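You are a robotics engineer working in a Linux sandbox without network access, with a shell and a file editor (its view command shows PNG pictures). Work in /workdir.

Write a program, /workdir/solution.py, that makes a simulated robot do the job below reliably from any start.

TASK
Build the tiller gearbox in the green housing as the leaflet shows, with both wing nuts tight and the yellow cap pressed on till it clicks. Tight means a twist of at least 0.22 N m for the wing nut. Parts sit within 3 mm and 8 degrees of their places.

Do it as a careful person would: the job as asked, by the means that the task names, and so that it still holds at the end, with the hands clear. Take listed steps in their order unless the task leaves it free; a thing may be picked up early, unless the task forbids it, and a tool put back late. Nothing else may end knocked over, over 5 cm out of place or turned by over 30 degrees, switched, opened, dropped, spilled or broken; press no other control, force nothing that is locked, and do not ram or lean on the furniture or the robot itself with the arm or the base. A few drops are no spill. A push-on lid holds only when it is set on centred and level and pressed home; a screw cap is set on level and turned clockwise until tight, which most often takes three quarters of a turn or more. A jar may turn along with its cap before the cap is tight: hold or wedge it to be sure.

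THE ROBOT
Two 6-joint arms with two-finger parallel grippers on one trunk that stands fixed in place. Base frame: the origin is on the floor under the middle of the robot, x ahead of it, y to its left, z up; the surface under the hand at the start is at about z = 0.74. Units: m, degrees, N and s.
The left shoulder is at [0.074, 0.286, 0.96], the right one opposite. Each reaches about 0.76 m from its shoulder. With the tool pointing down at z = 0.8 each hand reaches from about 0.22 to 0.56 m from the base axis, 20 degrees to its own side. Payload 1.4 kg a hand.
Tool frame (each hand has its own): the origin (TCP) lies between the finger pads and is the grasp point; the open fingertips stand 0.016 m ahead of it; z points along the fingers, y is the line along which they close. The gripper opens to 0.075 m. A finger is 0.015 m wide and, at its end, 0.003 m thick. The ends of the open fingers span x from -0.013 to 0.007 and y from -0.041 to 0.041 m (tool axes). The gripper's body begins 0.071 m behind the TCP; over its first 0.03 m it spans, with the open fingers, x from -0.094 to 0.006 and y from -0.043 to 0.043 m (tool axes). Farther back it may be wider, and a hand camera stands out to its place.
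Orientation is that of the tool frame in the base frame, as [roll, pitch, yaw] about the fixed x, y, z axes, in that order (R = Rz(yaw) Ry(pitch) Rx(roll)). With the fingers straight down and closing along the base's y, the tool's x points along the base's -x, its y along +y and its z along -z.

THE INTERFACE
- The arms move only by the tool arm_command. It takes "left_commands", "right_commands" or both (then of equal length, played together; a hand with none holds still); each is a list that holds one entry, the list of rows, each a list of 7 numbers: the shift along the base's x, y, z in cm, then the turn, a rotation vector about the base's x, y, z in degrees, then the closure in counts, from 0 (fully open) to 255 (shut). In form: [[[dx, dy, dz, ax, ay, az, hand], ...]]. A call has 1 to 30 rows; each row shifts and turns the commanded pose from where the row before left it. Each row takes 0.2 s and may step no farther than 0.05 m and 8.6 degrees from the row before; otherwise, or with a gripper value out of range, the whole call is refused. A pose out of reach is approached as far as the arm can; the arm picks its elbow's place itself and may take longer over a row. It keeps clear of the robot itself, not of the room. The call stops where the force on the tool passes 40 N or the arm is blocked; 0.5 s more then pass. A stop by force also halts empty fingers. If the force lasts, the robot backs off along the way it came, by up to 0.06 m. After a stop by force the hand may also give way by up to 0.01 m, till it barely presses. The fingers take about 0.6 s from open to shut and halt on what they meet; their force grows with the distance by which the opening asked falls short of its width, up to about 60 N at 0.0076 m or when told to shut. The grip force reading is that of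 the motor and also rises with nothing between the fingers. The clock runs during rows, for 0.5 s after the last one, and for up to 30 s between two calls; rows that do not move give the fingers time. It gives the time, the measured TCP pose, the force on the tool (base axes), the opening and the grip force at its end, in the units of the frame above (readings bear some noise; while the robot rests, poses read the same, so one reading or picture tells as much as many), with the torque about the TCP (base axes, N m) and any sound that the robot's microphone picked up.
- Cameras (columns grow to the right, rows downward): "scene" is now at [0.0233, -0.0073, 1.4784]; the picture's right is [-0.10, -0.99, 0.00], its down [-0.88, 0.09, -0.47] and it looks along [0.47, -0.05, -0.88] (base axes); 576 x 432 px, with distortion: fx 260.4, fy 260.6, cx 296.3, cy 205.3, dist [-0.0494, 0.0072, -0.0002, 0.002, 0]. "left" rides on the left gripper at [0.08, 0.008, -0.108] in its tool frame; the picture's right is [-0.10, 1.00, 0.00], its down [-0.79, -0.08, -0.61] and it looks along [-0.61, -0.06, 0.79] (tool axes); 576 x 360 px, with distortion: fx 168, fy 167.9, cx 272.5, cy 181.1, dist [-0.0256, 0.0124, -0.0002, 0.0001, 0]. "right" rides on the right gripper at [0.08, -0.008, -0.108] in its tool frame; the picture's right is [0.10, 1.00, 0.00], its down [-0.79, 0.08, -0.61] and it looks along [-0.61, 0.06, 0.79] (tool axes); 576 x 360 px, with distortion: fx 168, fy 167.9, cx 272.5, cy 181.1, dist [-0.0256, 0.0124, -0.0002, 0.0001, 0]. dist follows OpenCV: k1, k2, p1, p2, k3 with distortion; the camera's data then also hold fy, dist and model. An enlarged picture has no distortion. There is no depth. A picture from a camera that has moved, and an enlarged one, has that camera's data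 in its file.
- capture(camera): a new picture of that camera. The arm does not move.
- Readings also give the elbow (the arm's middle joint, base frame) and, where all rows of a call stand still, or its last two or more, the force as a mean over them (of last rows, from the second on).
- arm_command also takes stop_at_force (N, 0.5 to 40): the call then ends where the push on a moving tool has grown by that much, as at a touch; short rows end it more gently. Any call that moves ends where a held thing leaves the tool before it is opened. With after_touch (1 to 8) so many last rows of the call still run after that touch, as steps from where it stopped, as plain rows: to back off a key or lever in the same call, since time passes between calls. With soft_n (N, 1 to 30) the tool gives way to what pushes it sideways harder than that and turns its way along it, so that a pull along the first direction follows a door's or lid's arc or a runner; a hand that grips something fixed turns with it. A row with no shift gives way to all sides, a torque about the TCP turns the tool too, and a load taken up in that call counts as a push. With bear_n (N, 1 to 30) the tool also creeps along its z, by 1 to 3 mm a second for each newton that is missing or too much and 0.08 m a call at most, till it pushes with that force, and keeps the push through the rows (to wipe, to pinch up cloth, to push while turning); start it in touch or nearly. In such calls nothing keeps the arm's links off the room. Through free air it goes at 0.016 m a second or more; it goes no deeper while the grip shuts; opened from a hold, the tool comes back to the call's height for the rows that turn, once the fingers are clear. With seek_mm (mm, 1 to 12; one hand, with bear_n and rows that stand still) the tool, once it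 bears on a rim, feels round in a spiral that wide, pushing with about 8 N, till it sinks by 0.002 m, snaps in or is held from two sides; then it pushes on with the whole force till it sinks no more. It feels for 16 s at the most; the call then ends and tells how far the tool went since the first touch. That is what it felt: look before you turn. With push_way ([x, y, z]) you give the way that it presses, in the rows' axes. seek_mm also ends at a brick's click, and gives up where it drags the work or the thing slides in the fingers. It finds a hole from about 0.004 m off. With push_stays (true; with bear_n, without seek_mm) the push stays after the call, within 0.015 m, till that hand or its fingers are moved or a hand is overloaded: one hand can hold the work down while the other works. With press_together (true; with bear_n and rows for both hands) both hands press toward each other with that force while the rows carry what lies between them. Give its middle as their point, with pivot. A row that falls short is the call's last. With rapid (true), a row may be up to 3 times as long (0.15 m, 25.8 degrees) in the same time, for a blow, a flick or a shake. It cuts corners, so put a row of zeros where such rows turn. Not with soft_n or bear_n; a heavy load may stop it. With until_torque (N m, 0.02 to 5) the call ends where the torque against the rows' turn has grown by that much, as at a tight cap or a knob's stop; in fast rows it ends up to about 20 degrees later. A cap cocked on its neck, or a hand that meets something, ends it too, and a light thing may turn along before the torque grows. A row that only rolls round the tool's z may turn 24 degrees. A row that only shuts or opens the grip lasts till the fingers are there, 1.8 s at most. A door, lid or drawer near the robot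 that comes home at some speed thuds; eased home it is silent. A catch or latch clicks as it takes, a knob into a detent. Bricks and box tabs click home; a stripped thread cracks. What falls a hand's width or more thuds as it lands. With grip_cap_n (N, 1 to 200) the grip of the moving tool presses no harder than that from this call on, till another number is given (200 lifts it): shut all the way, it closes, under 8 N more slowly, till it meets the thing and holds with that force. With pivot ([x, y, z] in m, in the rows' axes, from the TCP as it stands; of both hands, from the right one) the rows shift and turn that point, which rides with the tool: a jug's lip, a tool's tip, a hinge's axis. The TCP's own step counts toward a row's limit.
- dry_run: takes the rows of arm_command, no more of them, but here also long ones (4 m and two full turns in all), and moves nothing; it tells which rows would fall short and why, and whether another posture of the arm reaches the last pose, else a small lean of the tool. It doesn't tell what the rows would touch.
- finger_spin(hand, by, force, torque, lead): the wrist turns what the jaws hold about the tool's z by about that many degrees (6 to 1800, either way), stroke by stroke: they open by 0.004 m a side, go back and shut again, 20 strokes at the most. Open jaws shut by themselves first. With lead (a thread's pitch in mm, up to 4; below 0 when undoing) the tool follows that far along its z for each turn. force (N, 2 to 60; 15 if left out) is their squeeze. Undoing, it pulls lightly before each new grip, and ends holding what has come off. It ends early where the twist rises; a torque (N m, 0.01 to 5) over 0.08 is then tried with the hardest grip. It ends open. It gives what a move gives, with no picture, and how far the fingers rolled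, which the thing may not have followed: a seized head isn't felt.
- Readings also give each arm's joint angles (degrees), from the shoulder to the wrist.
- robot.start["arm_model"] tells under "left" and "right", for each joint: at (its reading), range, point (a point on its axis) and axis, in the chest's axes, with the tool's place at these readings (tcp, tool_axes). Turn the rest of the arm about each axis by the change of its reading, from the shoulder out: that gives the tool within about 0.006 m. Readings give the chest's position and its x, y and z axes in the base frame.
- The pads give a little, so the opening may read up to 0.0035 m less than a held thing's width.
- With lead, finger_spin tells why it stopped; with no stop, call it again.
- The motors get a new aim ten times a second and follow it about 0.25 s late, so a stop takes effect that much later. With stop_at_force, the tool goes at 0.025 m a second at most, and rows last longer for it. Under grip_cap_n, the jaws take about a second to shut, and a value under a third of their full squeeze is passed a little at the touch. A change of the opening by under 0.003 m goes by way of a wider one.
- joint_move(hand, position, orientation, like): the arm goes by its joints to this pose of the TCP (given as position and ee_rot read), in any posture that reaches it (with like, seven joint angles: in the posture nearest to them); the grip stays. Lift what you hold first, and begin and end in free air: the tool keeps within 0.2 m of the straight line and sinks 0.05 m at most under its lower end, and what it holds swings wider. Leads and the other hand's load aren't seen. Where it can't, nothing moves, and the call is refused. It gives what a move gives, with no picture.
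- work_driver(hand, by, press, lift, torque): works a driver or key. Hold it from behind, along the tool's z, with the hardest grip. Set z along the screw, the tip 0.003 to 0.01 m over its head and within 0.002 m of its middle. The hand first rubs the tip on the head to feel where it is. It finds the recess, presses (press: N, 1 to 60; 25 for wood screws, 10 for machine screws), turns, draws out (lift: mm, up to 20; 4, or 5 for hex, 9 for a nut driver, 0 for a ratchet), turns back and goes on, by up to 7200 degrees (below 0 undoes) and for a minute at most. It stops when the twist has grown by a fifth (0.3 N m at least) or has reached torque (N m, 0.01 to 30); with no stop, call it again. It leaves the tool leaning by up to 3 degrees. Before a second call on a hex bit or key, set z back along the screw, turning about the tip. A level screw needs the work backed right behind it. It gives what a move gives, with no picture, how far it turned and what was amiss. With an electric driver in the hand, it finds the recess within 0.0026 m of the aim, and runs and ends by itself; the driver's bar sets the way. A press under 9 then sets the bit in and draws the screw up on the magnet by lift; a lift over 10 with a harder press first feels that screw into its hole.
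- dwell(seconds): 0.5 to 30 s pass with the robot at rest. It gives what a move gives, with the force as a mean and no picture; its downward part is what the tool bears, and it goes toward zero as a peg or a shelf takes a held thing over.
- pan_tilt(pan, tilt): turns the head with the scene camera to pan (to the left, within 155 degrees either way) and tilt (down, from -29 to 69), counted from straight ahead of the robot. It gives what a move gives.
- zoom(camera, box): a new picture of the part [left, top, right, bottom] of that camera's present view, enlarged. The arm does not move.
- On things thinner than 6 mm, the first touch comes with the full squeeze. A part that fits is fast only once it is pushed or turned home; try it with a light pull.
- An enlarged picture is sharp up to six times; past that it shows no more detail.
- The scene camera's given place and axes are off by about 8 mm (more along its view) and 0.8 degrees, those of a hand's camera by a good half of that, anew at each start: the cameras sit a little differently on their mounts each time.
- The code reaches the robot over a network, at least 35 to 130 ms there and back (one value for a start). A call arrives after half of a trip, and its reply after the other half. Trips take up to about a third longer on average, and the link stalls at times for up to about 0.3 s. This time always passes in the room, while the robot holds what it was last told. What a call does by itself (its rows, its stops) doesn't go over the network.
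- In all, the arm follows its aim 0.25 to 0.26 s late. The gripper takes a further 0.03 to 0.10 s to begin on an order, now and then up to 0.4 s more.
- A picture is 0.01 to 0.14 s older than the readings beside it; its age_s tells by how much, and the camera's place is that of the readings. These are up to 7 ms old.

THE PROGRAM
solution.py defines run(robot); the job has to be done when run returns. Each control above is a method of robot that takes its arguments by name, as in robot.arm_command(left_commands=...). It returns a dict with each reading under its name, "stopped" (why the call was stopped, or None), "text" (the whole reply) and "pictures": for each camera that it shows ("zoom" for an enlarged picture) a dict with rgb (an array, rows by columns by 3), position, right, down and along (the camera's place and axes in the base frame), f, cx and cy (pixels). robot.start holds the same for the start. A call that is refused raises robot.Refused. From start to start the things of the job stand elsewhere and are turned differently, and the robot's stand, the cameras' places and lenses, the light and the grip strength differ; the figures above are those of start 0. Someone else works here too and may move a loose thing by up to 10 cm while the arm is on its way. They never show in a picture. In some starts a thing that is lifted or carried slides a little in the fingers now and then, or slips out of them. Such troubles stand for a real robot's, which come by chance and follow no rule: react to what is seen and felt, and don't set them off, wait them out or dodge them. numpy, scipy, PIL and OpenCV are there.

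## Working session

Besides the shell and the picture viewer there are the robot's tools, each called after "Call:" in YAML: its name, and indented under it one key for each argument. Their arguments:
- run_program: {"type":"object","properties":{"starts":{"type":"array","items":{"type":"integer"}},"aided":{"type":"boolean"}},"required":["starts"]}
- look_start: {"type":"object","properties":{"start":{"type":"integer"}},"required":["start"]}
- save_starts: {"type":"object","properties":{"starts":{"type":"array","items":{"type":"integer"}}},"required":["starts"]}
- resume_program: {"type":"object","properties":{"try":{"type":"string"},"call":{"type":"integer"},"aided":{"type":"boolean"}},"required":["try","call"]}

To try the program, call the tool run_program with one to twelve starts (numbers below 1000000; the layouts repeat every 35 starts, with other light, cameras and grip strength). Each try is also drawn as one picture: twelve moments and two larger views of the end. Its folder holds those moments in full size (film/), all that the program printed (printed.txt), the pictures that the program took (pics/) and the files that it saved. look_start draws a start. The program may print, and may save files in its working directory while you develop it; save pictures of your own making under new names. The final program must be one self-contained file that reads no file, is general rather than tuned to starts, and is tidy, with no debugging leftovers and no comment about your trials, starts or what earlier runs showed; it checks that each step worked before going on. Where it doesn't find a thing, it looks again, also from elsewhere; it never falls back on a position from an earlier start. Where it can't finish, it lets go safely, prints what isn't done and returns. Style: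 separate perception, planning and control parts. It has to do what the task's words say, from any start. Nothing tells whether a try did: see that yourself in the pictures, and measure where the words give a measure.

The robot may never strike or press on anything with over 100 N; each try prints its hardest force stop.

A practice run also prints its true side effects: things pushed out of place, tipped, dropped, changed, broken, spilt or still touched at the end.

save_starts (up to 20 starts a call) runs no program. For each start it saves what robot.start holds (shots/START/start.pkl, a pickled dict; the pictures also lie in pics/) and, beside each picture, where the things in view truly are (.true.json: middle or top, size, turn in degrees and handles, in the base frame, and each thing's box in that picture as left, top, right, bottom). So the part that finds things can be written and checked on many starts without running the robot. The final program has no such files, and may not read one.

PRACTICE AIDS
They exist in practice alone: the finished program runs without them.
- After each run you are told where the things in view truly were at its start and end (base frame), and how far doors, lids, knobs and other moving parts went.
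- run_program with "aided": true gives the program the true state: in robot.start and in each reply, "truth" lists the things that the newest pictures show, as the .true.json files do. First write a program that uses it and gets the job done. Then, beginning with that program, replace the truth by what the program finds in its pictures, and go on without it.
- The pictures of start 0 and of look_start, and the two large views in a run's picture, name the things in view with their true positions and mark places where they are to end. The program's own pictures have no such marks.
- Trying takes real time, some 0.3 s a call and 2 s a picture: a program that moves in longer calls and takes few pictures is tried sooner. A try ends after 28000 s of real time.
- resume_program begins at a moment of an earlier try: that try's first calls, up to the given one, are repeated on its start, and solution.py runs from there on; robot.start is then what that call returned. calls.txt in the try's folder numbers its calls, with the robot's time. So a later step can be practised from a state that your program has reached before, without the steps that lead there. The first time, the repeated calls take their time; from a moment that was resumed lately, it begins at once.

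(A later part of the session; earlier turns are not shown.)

View /workdir/view/a.png

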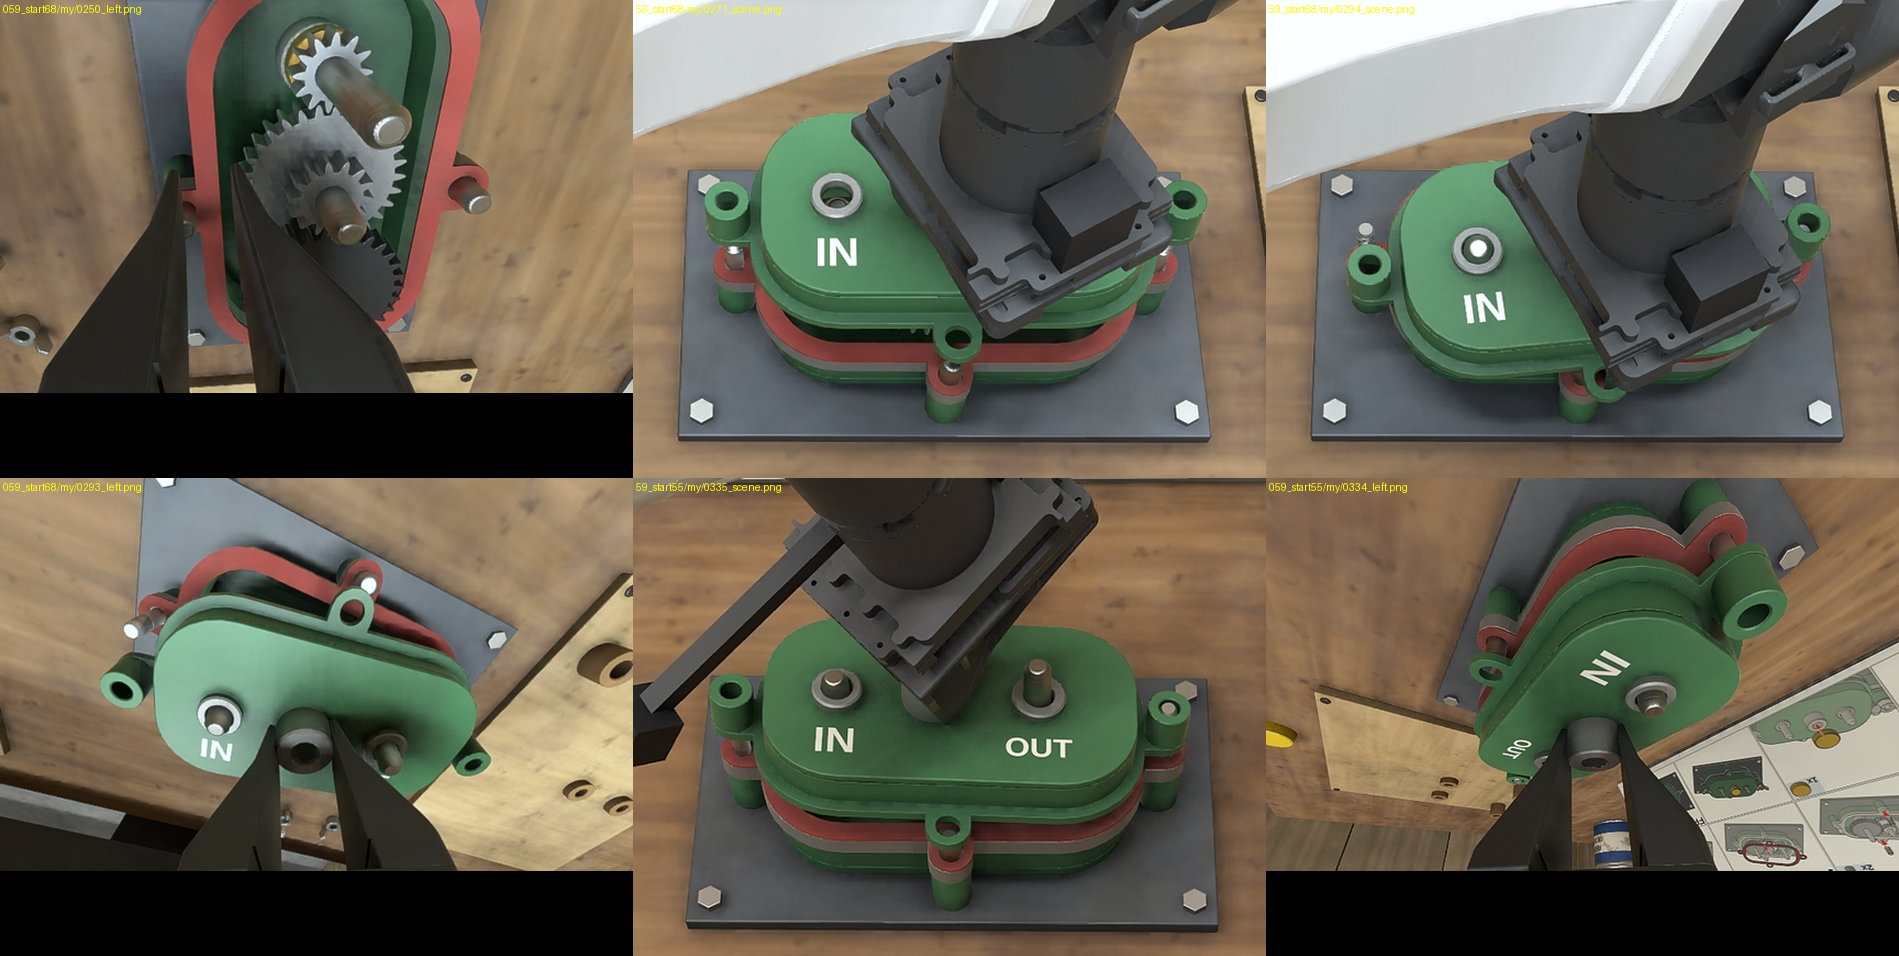

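```bash
cd /workdir; cat dev/vis.py dev/harness.py dev/stub_dev.py dev/t3.py; sed -n 1,146p src/a_geometry.py | grep -A3 "^def " | grep -v "^--" | head -120
```

```text
import sys,glob,numpy as np,cv2,json
sys.path.insert(0,'/workdir/dev'); sys.path.insert(0,'/workdir/tools')
from devlog import load,pic
np.set_printoptions(precision=3,suppress=True,linewidth=200)
def source(pattern='/workdir/src/*.py'):
    return ''.join(open(f).read() for f in sorted(glob.glob(pattern)))
def use(g,pattern='/workdir/src/*.py'):
    for f in sorted(glob.glob(pattern)): exec(compile(open(f).read(),f,'exec'),g)
def rectify(p,z,x0,x1,y0,y1,res):
    """top view: rows = -x, cols = -y"""
    X,Y=np.meshgrid(np.arange(x1,x0,-res),np.arange(y1,y0,-res),indexing='ij')
    d=np.dstack([X,Y,np.full_like(X,z)])-p['position']
    w=d@p['along']; u=d@p['right']/w*p['f']+p['cx']; v=d@p['down']/w*p['f']+p['cy']
    return cv2.remap(p['rgb'],u.astype('f'),v.astype('f'),cv2.INTER_CUBIC)
def save(fn,rgb): cv2.imwrite(fn,np.ascontiguousarray(rgb[:,:,::-1]))
def grid(ims,cols,fn=None,labels=None):
    h=max(i.shape[0] for i in ims); w=max(i.shape[1] for i in ims); rows=-(-len(ims)//cols)
    M=np.zeros((rows*h,cols*w,3),np.uint8)
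    for k,i in enumerate(ims):
        y,x=(k//cols)*h,(k%cols)*w; M[y:y+i.shape[0],x:x+i.shape[1]]=i
        if labels: cv2.putText(M,str(labels[k]),(x+3,y+13),0,0.45,(255,255,0),1,cv2.LINE_AA)
    if fn: save(fn,M)
    return M
def overlay(view,items,scale=1,crop=None):
    im=cv2.resize(view.rgb,None,fx=scale,fy=scale,interpolation=cv2.INTER_CUBIC) if scale!=1 else view.rgb.copy()
    cols=[(255,0,255),(0,255,255),(255,0,0),(0,255,0),(0,0,255),(255,255,0)]
    allp=[]
    for k,(shape,T) in enumerate(items):
        _,px,_=view.edges_of(shape,T,T); allp.append(px)
        for u,v in px: cv2.circle(im,(int(((u+.5)*scale-.5)*16),int(((v+.5)*scale-.5)*16)),10,cols[k%6],-1,cv2.LINE_AA,4)
    if crop is not None and len(allp[0]):
        c=((allp[0].min(0)+allp[0].max(0))/2*scale).astype(int); w,h=crop
        x=int(np.clip(c[0]-w//2,0,max(im.shape[1]-w,0))); y=int(np.clip(c[1]-h//2,0,max(im.shape[0]-h,0))); im=im[y:y+h,x:x+w]
    return im
"""Development harness: module from src, logging, overlays, checkpoints."""
import sys,types,pickle,os,time,io,traceback,numpy as np,cv2
sys.path.insert(0,'/workdir/dev')
import vis
from devlog import Logged
gen=types.ModuleType('gen'); sys.modules['gen']=gen; g=gen.__dict__
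vis.use(g)
np.set_printoptions(precision=3,suppress=True,linewidth=200)
R=[None]; T0=time.time(); out=[None]
def LOG(*a):
    if out[0] is None: print(*a); return
    print(f'{R[0].n:4d} {time.time()-T0:4.0f}s',*a,file=out[0],flush=True)
g['LOG']=LOG
pending={}
_refine=g['refine']
def refine(views,shape,T,*a,**k):
    f=_refine(views,shape,T,*a,**k)
    v=views[0]
    if out[0] is not None and v.size[0]>=570 and len(views)==1:
        key=(id(v),id(shape))
        if key not in pending or pending[key][2].score<=f.score: pending[key]=(v,shape,f,v.pose.copy(),list(v.blockers),k.get('but'))
    return f
g['refine']=refine
def flush():
    byview={}
    for v,shape,f,P,B,but in pending.values(): byview.setdefault(id(v),[]).append((v,shape,f,P,B))
    for items in byview.values():
        v=items[0][0]
        if not hasattr(v,'tag') or v.tag[1]=='scene': continue
        keep=v.pose,v.blockers; v.pose,v.blockers=items[0][3],items[0][4]
        items=sorted(items,key=lambda i:-i[2].score)[:2]
        im=vis.overlay(v,[(s,f.T) for _,s,f,_,_ in items]); v.pose,v.blockers=keep
        cv2.putText(im,f'{v.tag[0]} '+' '.join(f'{f.score:.2f}' for _,_,f,_,_ in items),(3,14),0,0.5,(255,255,0),1,cv2.LINE_AA)
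        vis.save(f'dbg/{v.tag[0]:04d}.jpg',im)
    pending.clear()
_look=g['Arm'].look
def look(self,*a,**k):
    flush(); v=_look(self,*a,**k); v.tag=(R[0].n,self.side); return v
g['Arm'].look=look
_hlook=g['Head'].look
def hlook(self,*a,**k):
    flush(); v=_hlook(self,*a,**k); v.tag=(R[0].n,'head'); return v
g['Head'].look=hlook
_fp=g['View'].for_parts
def fp(self,*a,**k):
    v=_fp(self,*a,**k)
    if hasattr(self,'tag') and self.tag[1]!='head': v.tag=self.tag
    return v
g['View'].for_parts=fp
_follow=g['follow_part']
def follow(view,kind,*a,**k):
    f=_follow(view,kind,*a,**k)
    if out[0] is not None: pending[id(view),id(kind.shape)]=(view,kind.shape,f,view.pose.copy(),list(view.blockers),None)
    return f
g['follow_part']=follow
def named():
    d={}
    for n,o in g.items():
        if isinstance(o,(g['Shape'],g['Kind'])): d[n]=o
        if isinstance(o,g['Kind']): d[n+'.shape']=o.shape
    for k,s in enumerate(g['SEATS']): d[f'seat{k}']=s
    for kind,hs in g['HOLDS'].items():
        for k,h in enumerate(hs): d[f'hold{kind.name}{k}']=h
    return d
def checkpoint(state,label=''):
    ids={id(o):n for n,o in named().items()}; ids[id(R[0])]='robot'
    class P(pickle.Pickler):
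        def persistent_id(s,o): return ids.get(id(o))
    with open(f'ck_{R[0].n}.pkl','wb') as f: P(f).dump(state)
    LOG('CHECKPOINT',R[0].n,label)
def restore(fn):
    d=named(); d['robot']=R[0]
    class U(pickle.Unpickler):
        def persistent_load(s,i): return d[i]
    with open(fn,'rb') as f: return U(f).load()
def begin(robot,first=0):
    open('src.txt','w').write(vis.source()); R[0]=Logged(robot); R[0].n=first; out[0]=open('out.txt','w'); os.makedirs('dbg',exist_ok=True); return R[0]
def guarded(fn):
    try: fn()
    except Exception:
        LOG(traceback.format_exc()); print(traceback.format_exc()[-600:])
    flush()
import sys,time,json
sys.path.insert(0,'/workdir/dev')
import harness as h
g=h.g
OPT=json.load(open('/workdir/dev/opt.json'))
class Abort(Exception): pass
def run(robot):
    robot=h.begin(robot); t0=time.time(); n=[0]
    if OPT.get('resumed'):
        import resumed; resumed.mend(robot,OPT['resumed'])
    g['SEATS'][:]=[s for k,s in enumerate(g['SEATS']) if k not in OPT.get('skip',[])]
    def LOG(*a):
        h.LOG(*a)
        if a and a[0]=='TROUBLE':
            n[0]+=1
            if n[0]>=OPT.get('troubles',3): raise Abort('too many troubles')
        if time.time()-t0>OPT.get('minutes',35)*60: raise Abort('too long')
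    g['LOG']=LOG
    exec(OPT.get('code',''),g)
    h.guarded(lambda: g['run'](robot))
import harness as h, time, pickle, json
from harness import g
globals().update({k:v for k,v in g.items() if not k.startswith('__')})
import truthbench
import sys,vis,os
class FakeRobot: pass
def bench_for(s):
    r=FakeRobot(); r.start=pickle.load(open(f'/workdir/shots/{s}/start.pkl','rb'))
    arms=[Arm(r,x) for x in ('left','right')]
    truth=[]
    for c in ('scene','left','right'):
        for t in json.load(open(f'/workdir/shots/{s}/pics/000_{c}.true.json'))['things']:
            if not any(t['name']==u['name'] and t.get('centre')==u.get('centre') for u in truth): truth.append(t)
    xy=np.array([t for t in truth if 'gasket' in t['name']][0]['centre'][:2])+[0.12,-0.3]
    H=pose(np.r_[xy,TABLE_Z],turn(UP,-90)); b=Bench(H)
    b.fixed+=[Thing(BOARD,H@pose((0.2855,-0.015,0))),Thing(RACK,H@pose((-0.3005,-0.119,0))),Thing(ROBOT,pose((0,0,TABLE_Z))),Thing(LEAFLET,H@pose((0,0.22,0))@pose(rotation=turn([1,0,0],62))@pose((0,0.148,0)))]
    b.parts=[p for p in (truthbench.part_from_truth(g,t) for t in truth) if p]
    return b,arms
def test(s,seats=SEATS):
    b,arms=bench_for(s); pl=Planner(b,arms); o=[]; t0=time.time()
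    for seat in SEATS:
        for _ in range(4):
            mine=[p for p in b.loose if p.kind is seat.kind]
            if not mine: break
            if seat not in seats: p=max(mine,key=lambda p:p.middle[0]); p.T,p.seat=b.housing.T@seat.T,seat; break
            t1=time.time()
            t=pl.next_move(seat)
            if not t: o.append(f'NONE-{seat.name}'); break
            part=t.part; lean=lambda T:np.degrees(np.arccos(-(T@t.grip)[2,2]))
            o.append(f'{part.kind.name[:3]}:{t.arm.side[0]}{t.cost:.1f}/{lean(part.T):.0f}/{lean(t.goal):.0f}'+(f's{t.stroke}h{t.hold.width*1e3:.0f}' if t.stroke else '')+('' if t.hold else 'DRAG')+('' if t.seat else f'->{t.goal[:2,3].round(2)}t{angle_between(t.goal[:3,2],UP):.0f}({time.time()-t1:.0f}s)'))
            if t.seat: part.T,part.seat=b.housing.T@seat.T,seat; break
            part.T=come_to_rest(part.kind,t.goal)
    print(s,b.housing.T[:2,3],f'{time.time()-t0:.0f}s',*o,flush=True)
if __name__=='__main__':
  for s in map(int,sys.argv[1:]): test(s)
def unit(v):
    return np.asarray(v, float) / max(np.linalg.norm(v), 1e-12)


def pose(position=(0, 0, 0), rotation=None):
    T = np.eye(4)
    T[:3, 3] = position
    if rotation is not None:
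def rot(vector):
    """Rotation matrix of a rotation vector in radians."""
    return cv2.Rodrigues(np.asarray(vector, float))[0]

def turn(axis, degrees):
    return rot(unit(axis) * np.radians(degrees))


def rotvec(R):
    return Rotation.from_matrix(R).as_rotvec()


def inv(T):
    return pose(-T[:3, :3].T @ T[:3, 3], T[:3, :3].T)


def apply(T, points):
    return np.asarray(points, float) @ T[:3, :3].T + T[:3, 3]


def shifted(T, shift):
    return pose(T[:3, 3] + shift, T[:3, :3])


def turned_about(T, point, R):
    """The pose T after the rotation R about a point."""
    return pose(point + R @ (T[:3, 3] - point), R @ T[:3, :3])

def swing(a, b):
    """The smallest rotation that takes direction a to direction b."""
    a, b = unit(a), unit(b)
    axis = np.cross(a, b)
def angle_between(a, b):
    return np.degrees(np.arccos(np.clip(unit(a) @ unit(b), -1, 1)))


def heading(v):
    return np.degrees(np.arctan2(v[1], v[0]))


def wrap(degrees, period=360.0):
    return (degrees + period / 2) % period - period / 2


def difference(A, B):
    """The shift and the rotation vector that take pose B to pose A."""
    return np.r_[A[:3, 3] - B[:3, 3], rotvec(A[:3, :3] @ B[:3, :3].T)]

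def stepped(T, step):
    return pose(T[:3, 3] + step[:3], rot(step[3:]) @ T[:3, :3])


def gap(A, B):
    """Distance and angle (degrees) between two poses."""
    step = difference(A, B)
    return np.linalg.norm(step[:3]), np.degrees(np.linalg.norm(step[3:]))
def blend(A, B, share):
    return stepped(A, share * difference(B, A))


def spun(degrees):
    return pose(rotation=turn(UP, degrees))


def spin_between(T, reference):
    """The turn about its own z that brings a pose nearest to another."""
    R = T[:3, :3].T @ reference[:3, :3]
    return np.degrees(np.arctan2(R[1, 0] - R[0, 1], R[0, 0] + R[1, 1]))
def backed(tools, distance):
    """Tool poses drawn back along the fingers."""
    return tools @ pose((0, 0, -distance))

def raised(poses, height):
    return pose(UP * height) @ poses


def spread(poses, points):
    """The same points at each of several poses."""
    return points @ np.swapaxes(poses[..., :3, :3], -1, -2) + poses[..., None, :3, 3]

def tool_rotation(yaw, pitch=0.0, side=0.0):
    """Fingers down with the camera behind the heading yaw; pitch swings the fingertips away from the camera."""
    return turn(UP, yaw) @ turn([0, 1, 0], -pitch) @ turn([1, 0, 0], side) @ np.diag([-1.0, 1.0, -1.0])
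```

```bash
cd /workdir; cat src/e_scene.py
```

```text
# ======================================================================================
# Perception: what lies where
# ======================================================================================

class Thing:
    """Something on the bench. Parts have a kind, and the eye from which they were found; `seat` is set once they are built in."""

    def __init__(self, shape, T, kind=None, score=1.0, eye=None):
        self.shape, self.T, self.kind, self.score, self.eye = shape, T, kind, score, eye
        self.seat = None

    @property
    def middle(self):
        return apply(self.T, self.shape.middle)

    @property
    def tilt(self):
        return angle_between(self.T[:3, 2], UP)

    @property
    def weight(self):
        """How much of a picture a part explains."""
        return (self.score / self.kind.sure - 0.6) * np.sqrt(self.shape.reach)

    def overlaps(self, other):
        near = self.kind is not GASKET and np.linalg.norm(other.middle - self.middle) < 0.009
        return near or clearance(apply(other.T, other.kind.skin), [self], floor=0) < -2.5 * MM

    def box(self, margin=0.0):
        """The lowest and the highest corner of an upright box round the thing."""
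        half = np.abs(self.T[:3, :3]) @ np.r_[self.shape.extent, (self.shape.top - self.shape.bottom) / 2] + margin
        return self.middle - half, self.middle + half


def clearance(points, things, room=0.0, enough=0.012, floor=TABLE_Z):
    """How far each set of points stays from the table and from things, less the room each point needs."""
    least, reach = np.minimum(points[..., 2] - floor - room, enough), enough + np.max(room)
    x, y, z = flat = np.ascontiguousarray(np.moveaxis(points, -1, 0))
    span = flat.reshape(3, -1).min(1, initial=9), flat.reshape(3, -1).max(1, initial=-9)
    for thing in things:
        low, high = thing.box(reach)
        if (low < span[1]).all() and (high > span[0]).all():
            near = np.nonzero((z < high[2]) & (x > low[0]) & (x < high[0]) & (y > low[1]) & (y < high[1]))
            distance = thing.shape.distance(apply(inv(thing.T), points[near]), reach)
            least[near] = np.minimum(least[near], distance - np.broadcast_to(room, least.shape)[near])
    return least.min(-1)


def seeds(view, things):
    """Pixels at which something shows that is none of the known things, each with its strength."""
    scale = view.scale_at(view.on_level(view.size / 2, TABLE_Z)) * MM
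    small = view.reduced(round(scale / 1.6, 1))
    scale *= small.f / view.f
    free = np.ones(small.rgb.shape[:2], np.uint8)
    for thing in things:
        for u, v in small.edges_of(thing.shape, thing.T, thing.T)[1]:
            cv2.circle(free, (round(u), round(v)), round(2.5 * scale), 0, -1)
        for s in thing.shape.solids:
            if not s.half.any() or thing.shape in (COVER.shape, LEAFLET):
                rims = np.vstack([s.rim(s.r + 2 * MM, z, 5 * MM)[0] for z in (s.z0, s.z1)])
                cv2.fillConvexPoly(free, cv2.convexHull(small.project(apply(thing.T, rims)).astype(np.int32)), 0)
    for shape, T in view.blockers:
        if isinstance(shape, Gripper):
            for points in shape.corners:
                cv2.fillConvexPoly(free, cv2.convexHull(small.project(apply(T, points)).astype(np.int32)), 0)
    free = cv2.erode(free, np.ones((3, 3)))
    xx, xy, yy = (cv2.GaussianBlur((a * b).sum(2) * free, (0, 0), 4 * scale)
                  for a, b in ((small.gx, small.gx), (small.gx, small.gy), (small.gy, small.gy)))
    corner = np.sqrt(np.maximum(xx + yy - np.hypot(xx - yy, 2 * xy), 0) / 2)
    peaks = np.argwhere((corner == ndimage.maximum_filter(corner, round(22 * scale))) & (corner > 3.3))
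    return [(corner[v, u], (np.array([u, v]) + 0.5) * view.f / small.f - 0.5) for v, u in peaks]


def attitudes(kind, tilt):
    """The orientations to try for a part whose axis leans by tilt."""
    level = tilt in (0, 180)
    step = np.degrees((4.5 if kind.plain is kind.shape else 8) * MM / kind.shape.reach)
    headings = [0] if level else np.arange(0, 180 if kind is DOWEL and tilt == 90 else 360, step)
    spins = np.arange(0, kind.period, step if level else 30) if level or tilt < 45 else (70, 110) if tilt == 90 else [90]
    spins = [0] if kind.period < 90 else spins
    return [turn(UP, a) @ turn([0, 1, 0], tilt) @ turn(UP, spin) for a in headings for spin in spins]


def fit_part(views, kind, T, sigma, spans):
    """Refine a part's pose. Gears and lying nuts are tried at several turns, a dowel also beside its misleading gleam."""
    starts = [T]
    if kind is DOWEL:
        middle = apply(T, kind.shape.middle)
        side = unit(np.cross(T[:3, 2], middle - views[0].eye))
        starts += [shifted(turned_about(T, middle, turn(UP, a)), d * MM * side) for a in (-8, 8) for d in (-2.5, 0, 2.5)]
    elif kind.plain is not kind.shape:
        starts += [T @ spun(k * kind.period / 3) for k in (1, 2)]
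    elif kind is NUT and abs(T[2, 2]) < 0.5:
        starts += [T @ spun(spin) for spin in (-20, -10, 10, 20)]
    return max((refine(views, kind.shape, start, sigma, spans) for start in starts), key=lambda fit: fit.score)


def find_gear(view, kind, guesses, within, sigma, normal):
    """Search a picture for a gear: without its teeth in a coarse copy and in that copy's grey patches, then in full detail."""
    small, rough = view.reduced(round(view.scale_at(guesses[0][:3, 3]) * MM / (0.8 if kind is PINION else 0.55), 1)), []
    for copy in [small] if view.wood is None else [small, small.silhouette("steel")]:
        found = [g for T in guesses for g in shift_guesses(copy, kind.plain, T, within, 1 + 2 // len(guesses), normal)]
        fits = [refine([copy], kind.plain, T, sigma, (4, 2)) for _, T in sorted(found, key=lambda g: -g[0])[:12]]
        rough += [fit for fit in sorted(fits, key=lambda fit: -fit.score)[:3] if fit.score > 0.17 and fit.count > 30]
    return max((fit_part([view], kind, fit.T, sigma, (6, 3, 2)) for fit in rough), key=lambda fit: fit.score, default=Fit(guesses[0]))


def find_part(view, kind, guesses, within, sigma, keep=3, normal=UP):
    """Search a picture for a part round guessed poses: first in a coarse copy, then in full detail."""
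    if kind.plain is not kind.shape:
        return find_gear(view, kind, guesses, within, sigma, normal)
    small = view.reduced(round(view.scale_at(guesses[0][:3, 3]) * MM / 1.9, 1))
    fit = locate(small, kind.shape, guesses, within, sigma, keep, normal)
    if fit.score < 0.25 or small is view and kind is not DOWEL:
        return fit
    return fit_part([view], kind, fit.T, sigma, (int(np.clip(1.5 * view.f / small.f, 4, 8)), 3, 2))


def follow_part(view, kind, T, within, sigma):
    """Find a part that is at or near a known pose, and try it nearer and farther along the line of sight."""
    view = view.reduced(round(view.scale_at(T[:3, 3]) * MM / 4.2, 1))
    fit = fit_part([view], kind, T, sigma, spans=(8, 5, 3, 2))
    if fit.score < 0.58:
        fit = max(fit, find_part(view, kind, [T], within, sigma), key=lambda f: f.score)
    sight = unit(apply(fit.T, kind.shape.middle) - view.eye)
    others = [refine([view], kind.shape, shifted(fit.T, sight * d * MM), sigma, (2, 2), fit.T) for d in (-2.5, 2.5)]
    return max([fit] + others, key=lambda f: f.score)


def find_large(view, kind, point, within):
    """Search a picture for the cover or the gasket round a point: level at first, and slanted if that fits badly."""
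    sigma = freedom((10, 10, 2), (4, 4, 5))
    fit = locate(view, kind.shape, [pose(point, R) for R in attitudes(kind, 0)], within, sigma, keep=4, normal=UP)
    fit = max(fit, refine([view], kind.shape, fit.T @ spun(180), sigma), key=lambda f: f.score)
    for _ in range(2):
        if 0.12 < fit.score < 0.62:
            slants = [turn(turn(UP, way)[0], tilt) for way in range(0, 360, 45) for tilt in (7, 14, 24)]
            guesses = [pose(fit.T[:3, 3], R @ turn(UP, heading(fit.T[:3, 0]) + spin))
                       for R in slants for half in range(0, kind.period, 180) for spin in half + np.array([-5, 0, 5])]
            fit = max(fit, locate(view, kind.shape, guesses, 0.025, freedom(10, 8), keep=6, normal=UP), key=lambda f: f.score)
    return fit


def depth_blur(view, kind, T):
    """The line of sight to a part, scaled to how far off its distance may be, which a picture tells only by its size."""
    return (apply(T, kind.shape.middle) - view.eye) * 0.2 * MM / kind.shape.extent.max()


def small_wheel(view, T):
    """The double gear's pose, turned so that it tells how the teeth of its small wheel stand."""
    fits = [refine([view], DOUBLE_TOP, T @ spun(spin), freedom((0.5, 0.5, 0.5), (1, 1, 6)), (4, 3, 2))
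            for spin in np.arange(6) * 60 / 14]
    LOG("small wheel", [round(f.score, 2) for f in fits], fits[0].count)
    return max(fits, key=lambda f: f.score).T


class Bench:
    """All that is known to be on the bench."""

    FLAT = freedom((10, 10, 0.2), (0.1, 0.1, 3))

    def __init__(self, housing):
        self.housing = Thing(HOUSING, housing)
        self.fixed, self.parts, self.failures = [self.housing], [], []
        self.walls = [Thing(shape, housing @ pose(at)) for shape, at in
                      ((SIDE_WALL, (0.76, 0, 0)), (BACK_WALL, (0, 0.54, 0)), (STOCK, (0, 0.415, 0)))]

    @property
    def things(self):
        return self.fixed + self.parts

    @property
    def loose(self):
        return [part for part in self.parts if not part.seat]

    def loose_of(self, kind):
        return [part for part in self.loose if part.kind is kind]

    def assembly(self):
        """The housing with all that is built into it, in the housing's frame."""
        built = [(part.kind, inv(self.housing.T) @ part.T) for part in self.parts if part.seat]
        return Group([(HOUSING, np.eye(4))] + [(kind.shape, T) for kind, T in built if kind in LARGE_KINDS],
                     [(kind.shape, T) for kind, T in built if kind not in LARGE_KINDS])

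    def missing(self, kind):
        return kind.count - sum(part.kind is kind for part in self.parts)

    def forget(self, part):
        """Drop a part that was not where it was thought to be; what is seen there again is trusted less."""
        if part in self.parts:
            self.parts.remove(part)
            self.failures.append(part)

    def filled(self, seat):
        return any(part.seat is seat for part in self.parts)

    def furnish(self, view, but=()):
        """Tell a view what may hide things in it."""
        view.blockers = [b for b in view.blockers if isinstance(b[0], Gripper)]
        view.blockers += [(thing.shape, thing.T) for thing in self.things if thing not in but]
        return view

    def on_bench(self, point):
        x, y = apply(inv(self.housing.T), point)[:2]
        return -0.56 < x < 0.62 and -0.265 < y < 0.325 and point[0] > (0.14 if abs(point[1]) < 0.44 else 0.21)

    def on_housing(self, part):
        return bool((np.abs(apply(inv(self.housing.T), part.middle)[:2]) < (STUD_X * MM + 0.012, 0.07)).all())

    def hiding_places(self, finds, spots, thorough):
        """Where to look from close by: at doubtful finds, behind the housing, at some spots, and then all over."""
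        behind = list(apply(self.housing.T, [(x, 0.07, 0.01) for x in (-0.07, 0.07)]))
        rows = [(x, y, 0) for y in ((-0.18, 0, 0.2) if thorough else (-0.18,)) for x in np.arange(-0.28, 0.6, 0.2)]
        places = []
        for point in finds[:6] + behind + spots[:4] + list(apply(self.housing.T, rows)):
            if all(np.linalg.norm(point - other) > 0.07 for other in places):
                places.append(point)
        return places

    def rested(self, kind, T, view):
        """The pose slid along the line of sight until the part rests on something; None if it cannot be there."""
        points = apply(T, kind.skin)
        inward = (points.mean(0) - points) * [1, 1, 0]
        points += inward * np.minimum(2 * MM / np.linalg.norm(inward, axis=1, keepdims=True).clip(1e-6), 0.3)
        sight = view.eye - points.mean(0)
        for height in np.arange(0, 80, 1.5) * MM:
            shift = sight / sight[2] * (TABLE_Z + height - points[:, 2].min())
            if clearance(points + shift, self.things) > -1.2 * MM and view.sees(points + shift + 3 * MM * unit(sight)).mean() > 0.25:
                on_leaflet = clearance(points + shift, [t for t in self.fixed if t.shape is LEAFLET], floor=0) < 4 * MM
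                return None if on_leaflet else shifted(T, shift)
        return None

    def steady(self, kind, T):
        """Whether a part's middle lies over the points on which it rests."""
        points = apply(T, kind.skin)
        resting = points[clearance(points[:, None], self.things) < 0.8 * MM + 0.08 * kind.shape.reach] - apply(T, kind.shape.middle)
        sides = np.array([turn(UP, angle)[0] for angle in range(0, 360, 30)])
        return (resting @ sides.T).max(0, initial=-1).min() > -0.12 * kind.shape.reach

    def try_seed(self, view, kind, pixel, tilt):
        """The part of one kind that best explains a spot in a picture, or None."""
        (u, v), n = pixel.astype(int), int(0.016 * view.scale_at(view.on_level(pixel, TABLE_Z)))
        if view.paint(kind.shape.colour)[max(v - n, 0):v + n, max(u - n, 0):u + n].mean() < (0.12 if kind in MESHES else 0.008):
            return None
        guesses = []
        for R in attitudes(kind, tilt):
            height = -((kind.skin - kind.shape.middle) @ R[2]).min()
            guesses.append(pose(view.on_level(pixel, TABLE_Z + 4 * MM + height) - R @ kind.shape.middle, R))
        lean = 1.5 if tilt in (0, 90, 180) else 10
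        sigma = freedom((8, 8, 3), (lean, lean, 10))
        fit = find_part(view, kind, guesses, kind.shape.reach + 3 * MM, sigma, keep=3 if len(guesses) == 1 else 5)
        T = self.rested(kind, fit.T, view) if fit.score > 0.25 else None
        if T is None:
            return None
        fit = refine([view], kind.shape, T, sigma / 3, (3, 2))
        shown = fit.count / len(kind.shape.edges(apply(inv(fit.T), view.eye))[0])
        part = Thing(kind.shape, T, kind, fit.score, view.eye)
        failures = sum(np.linalg.norm(other.middle - part.middle) < 0.015 and abs(other.tilt - part.tilt) < 12 for other in self.failures)
        part.score *= min(1.0, 0.45 + shown) * (0.95 if tilt else 1) * (1 if self.steady(kind, T) else 0.7) * 0.8 ** failures
        return part

    def open_seeds(self, views):
        """The unexplained spots on the bench, strongest first, each in the picture that shows it best."""
        found = []
        for view in views:
            for strength, pixel in seeds(self.furnish(view), self.things):
                point = view.on_level(pixel, TABLE_Z + 0.02)
                offsets = [np.abs(v.project(point) / v.size - 0.5).max() for v in views]
                if self.on_bench(point) and np.abs(pixel / view.size - 0.5).max() < max(min(offsets) + 0.01, 0.3):
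                    found.append((strength, view, pixel))
        return [seed[1:] for seed in sorted(found, key=lambda seed: -seed[0])]

    def mistaken(self, part):
        """Whether a find is a known part seen once more, or a dowel that is a stud, a bolt, or another part's bore or shaft."""
        def aside(points, through):
            return np.linalg.norm(np.cross(np.vstack(points) - part.eye, unit(through - part.eye)), axis=1).min()

        twins = [other.middle for other in self.parts if other.kind is part.kind and not other.overlaps(part)]
        if twins and aside(twins, part.middle) < 0.75 * part.shape.reach:
            return True
        decoys = [apply(self.housing.T, DECOYS)]
        decoys += [apply(other.T, np.linspace(0, other.shape.top, 15)[:, None] * UP) for other in self.parts if other.kind in SMALL_KINDS]
        return part.kind is DOWEL and min(aside(decoys, apply(part.T, z * UP)) for z in (0.012, 0.024)) < 6.5 * MM

    def add(self, part, share):
        """Take a missing part for real if it scores that share of a sure find and outweighs what it overlaps."""
        if part not in self.parts and part.score > share * part.kind.sure and self.missing(part.kind) > 0 and not self.mistaken(part):
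            rivals = [other for other in self.parts if other.overlaps(part)]
            if all(not other.seat and other.weight < 0.8 * part.weight for other in rivals):
                self.parts = [other for other in self.parts if other not in rivals] + [part]
        return part in self.parts

    def detect(self, views):
        """Add the small parts that the pictures clearly show, upright ones first; returns those that they may show."""
        doubtful, views = [], [self.furnish(view).for_parts([thing for thing in self.things if thing not in self.loose]) for view in views]
        for upright in (True, False):
            for view, pixel in self.open_seeds(views):
                spot = view.on_level(pixel, TABLE_Z + 0.012)
                if any(clearance(spot[None], [part], floor=0) < 4 * MM for part in self.loose if part.kind in SMALL_KINDS):
                    continue
                room = clearance(spot[None], self.things, enough=0.1, floor=0)
                found = [self.try_seed(self.furnish(view), kind, pixel, tilt) for kind in SMALL_KINDS if self.missing(kind) > 0
                         for tilt in ((0,) if upright else kind.tilts + kind.slants if room < 2 * kind.shape.reach else kind.tilts)]
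                found = sorted(filter(None, found), key=lambda part: -part.weight)
                if found and not self.add(found[0], 1):
                    doubtful += [part for part in found if part.score > 0.65 * part.kind.sure]
        return sorted((part for part in doubtful if not self.mistaken(part)), key=lambda part: -part.weight)

    def confirm(self, view, doubtful):
        """Score doubtful finds anew by a picture from another side, and add those that it bears out."""
        view = self.furnish(view).for_parts([thing for thing in self.things if thing not in self.loose])
        for part in doubtful:
            if self.missing(part.kind) > 0 and part not in self.parts and view.sees(part.middle[None] + 0.01 * UP)[0]:
                fit = follow_part(view, part.kind, part.T, 0.012, freedom(5, 3))
                LOG("confirm", part.kind.name, part.middle, "t%.0f %.2f %.2f" % (part.tilt, part.score, fit.score))
                part.score = 0.6 * (part.score + min(fit.score, 1.3 * part.score))
        for part in sorted(doubtful, key=lambda part: -part.weight):
            self.add(part, 1)

    def detect_large(self, views, kind):
        """Add the cover or the gasket: it is looked for beside the rack first, and then all over the pictures."""
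        near = apply(self.housing.T, (-0.3, -0.12 if kind is GASKET else 0.12, 0.017 if kind is GASKET else 0))
        searches = [(views[0], near, 0.13)] + [(view, view.on_level(view.size / 2, near[2]), 0.33) for view in views]
        for view, point, within in searches:
            view = self.furnish(view).for_parts()
            fit = find_large(view, kind, point, within)
            T = self.rested(kind, fit.T, view) if fit.score > 0.45 and fit.count > 150 else None
            if T is not None:
                return self.parts.append(Thing(kind.shape, T, kind, fit.score, view.eye))


class Survey:
    """Finds out with the scene camera what is on the bench."""

    TILES = [(x, y, 0.01) for y in (-0.16, 0.02, 0.22) for x in (-0.44, -0.22, 0, 0.22, 0.44)]

    def __init__(self, head):
        self.head = head
        self.bench = bench = Bench(self.find_housing())
        housing, (left, right) = bench.housing.T, self.wide_views()
        for shape, view, at in ((BOARD, right, (0.286, -0.015, 0)), (RACK, left, (-0.3, -0.12, 0))):
            fit = locate(view, shape, [housing @ pose(at) @ spun(a) for a in (-3, 0, 3)], 0.12, bench.FLAT, normal=UP)
            bench.fixed += [Thing(shape, fit.T)] if fit.score > 0.3 else []
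        leaning = pose(rotation=turn([1, 0, 0], 62)) @ pose((0, 0.148, 0))
        guesses = [housing @ pose((0, 0.24, 0), turn(UP, a)) @ leaning for a in range(-12, 13, 2)]
        view = head.look(apply(housing, (0, 0.25, 0.1)), 0.42)
        fit = locate(view, LEAFLET, guesses, 0.25, freedom((10, 10, 1), (2, 2, 3)), normal=UP)
        LOG("housing", housing[:3, 3], "%.1f" % heading(housing[:3, 0]), "leaflet %.2f" % fit.score, apply(inv(housing), fit.T[:3, 3]), len(bench.fixed))
        bench.fixed += [Thing(LEAFLET, fit.T if fit.score > 0.5 else guesses[6]), Thing(ROBOT, pose(TABLE_Z * UP))]

    def find_housing(self):
        """Find the housing in a wide picture, and then in a close one, where it is tried level at several distances."""
        best = Fit(None)
        for y in (0, 0.2, -0.2):
            middle = np.array([0.43, y, TABLE_Z])
            guesses = [pose(middle, turn(UP, a - 90)) for a in (-8, -4, 0, 4, 8)]
            rough = locate(self.head.look(middle, 0.3), HOUSING, guesses, 0.2, freedom(10, 2), normal=UP).T
            view, level = self.head.look(rough[:3, 3] + 0.02 * UP, 0.15), pose(rough[:3, 3], turn(UP, heading(rough[:3, 0])))
            guesses = [shifted(level, unit(level[:3, 3] - view.eye) * d * MM) for d in range(-30, 31, 6)]
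            starts = [rough] + [locate(view, HOUSING, [T], 0.01, freedom(5, 0.7), keep=1).T for T in guesses]
            best = max(best, *(refine([view], HOUSING, T, freedom(10, 2), (6, 3, 2)) for T in starts), key=lambda fit: fit.score)
            if best.score > 0.6:
                break
        if best.score < 0.45:
            raise Trouble("the housing is not in sight")
        return self.head.level(best.T)

    def wide_views(self):
        return [self.head.look(apply(self.bench.housing.T, (x, 0, 0.01)), 0.36) for x in (-0.25, 0.25)]

    def look_round(self):
        """Find anew the parts that are not on the housing; returns doubtful finds, and spots that nothing explains."""
        bench = self.bench
        before, bench.parts = bench.loose, [part for part in bench.parts if part.seat or bench.on_housing(part)]
        wide = self.wide_views() if bench.missing(COVER) else []
        for kind in LARGE_KINDS:
            if wide and bench.missing(kind):
                bench.detect_large(wide, kind)
        tiles = [self.head.look(point, 0.16) for point in apply(bench.housing.T, self.TILES)]
        doubtful = bench.detect(tiles)
        for part in before:
            bench.add(part, 0.65)
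        return doubtful, [view.on_level(pixel, TABLE_Z + 0.01) for view, pixel in bench.open_seeds(tiles)]
```

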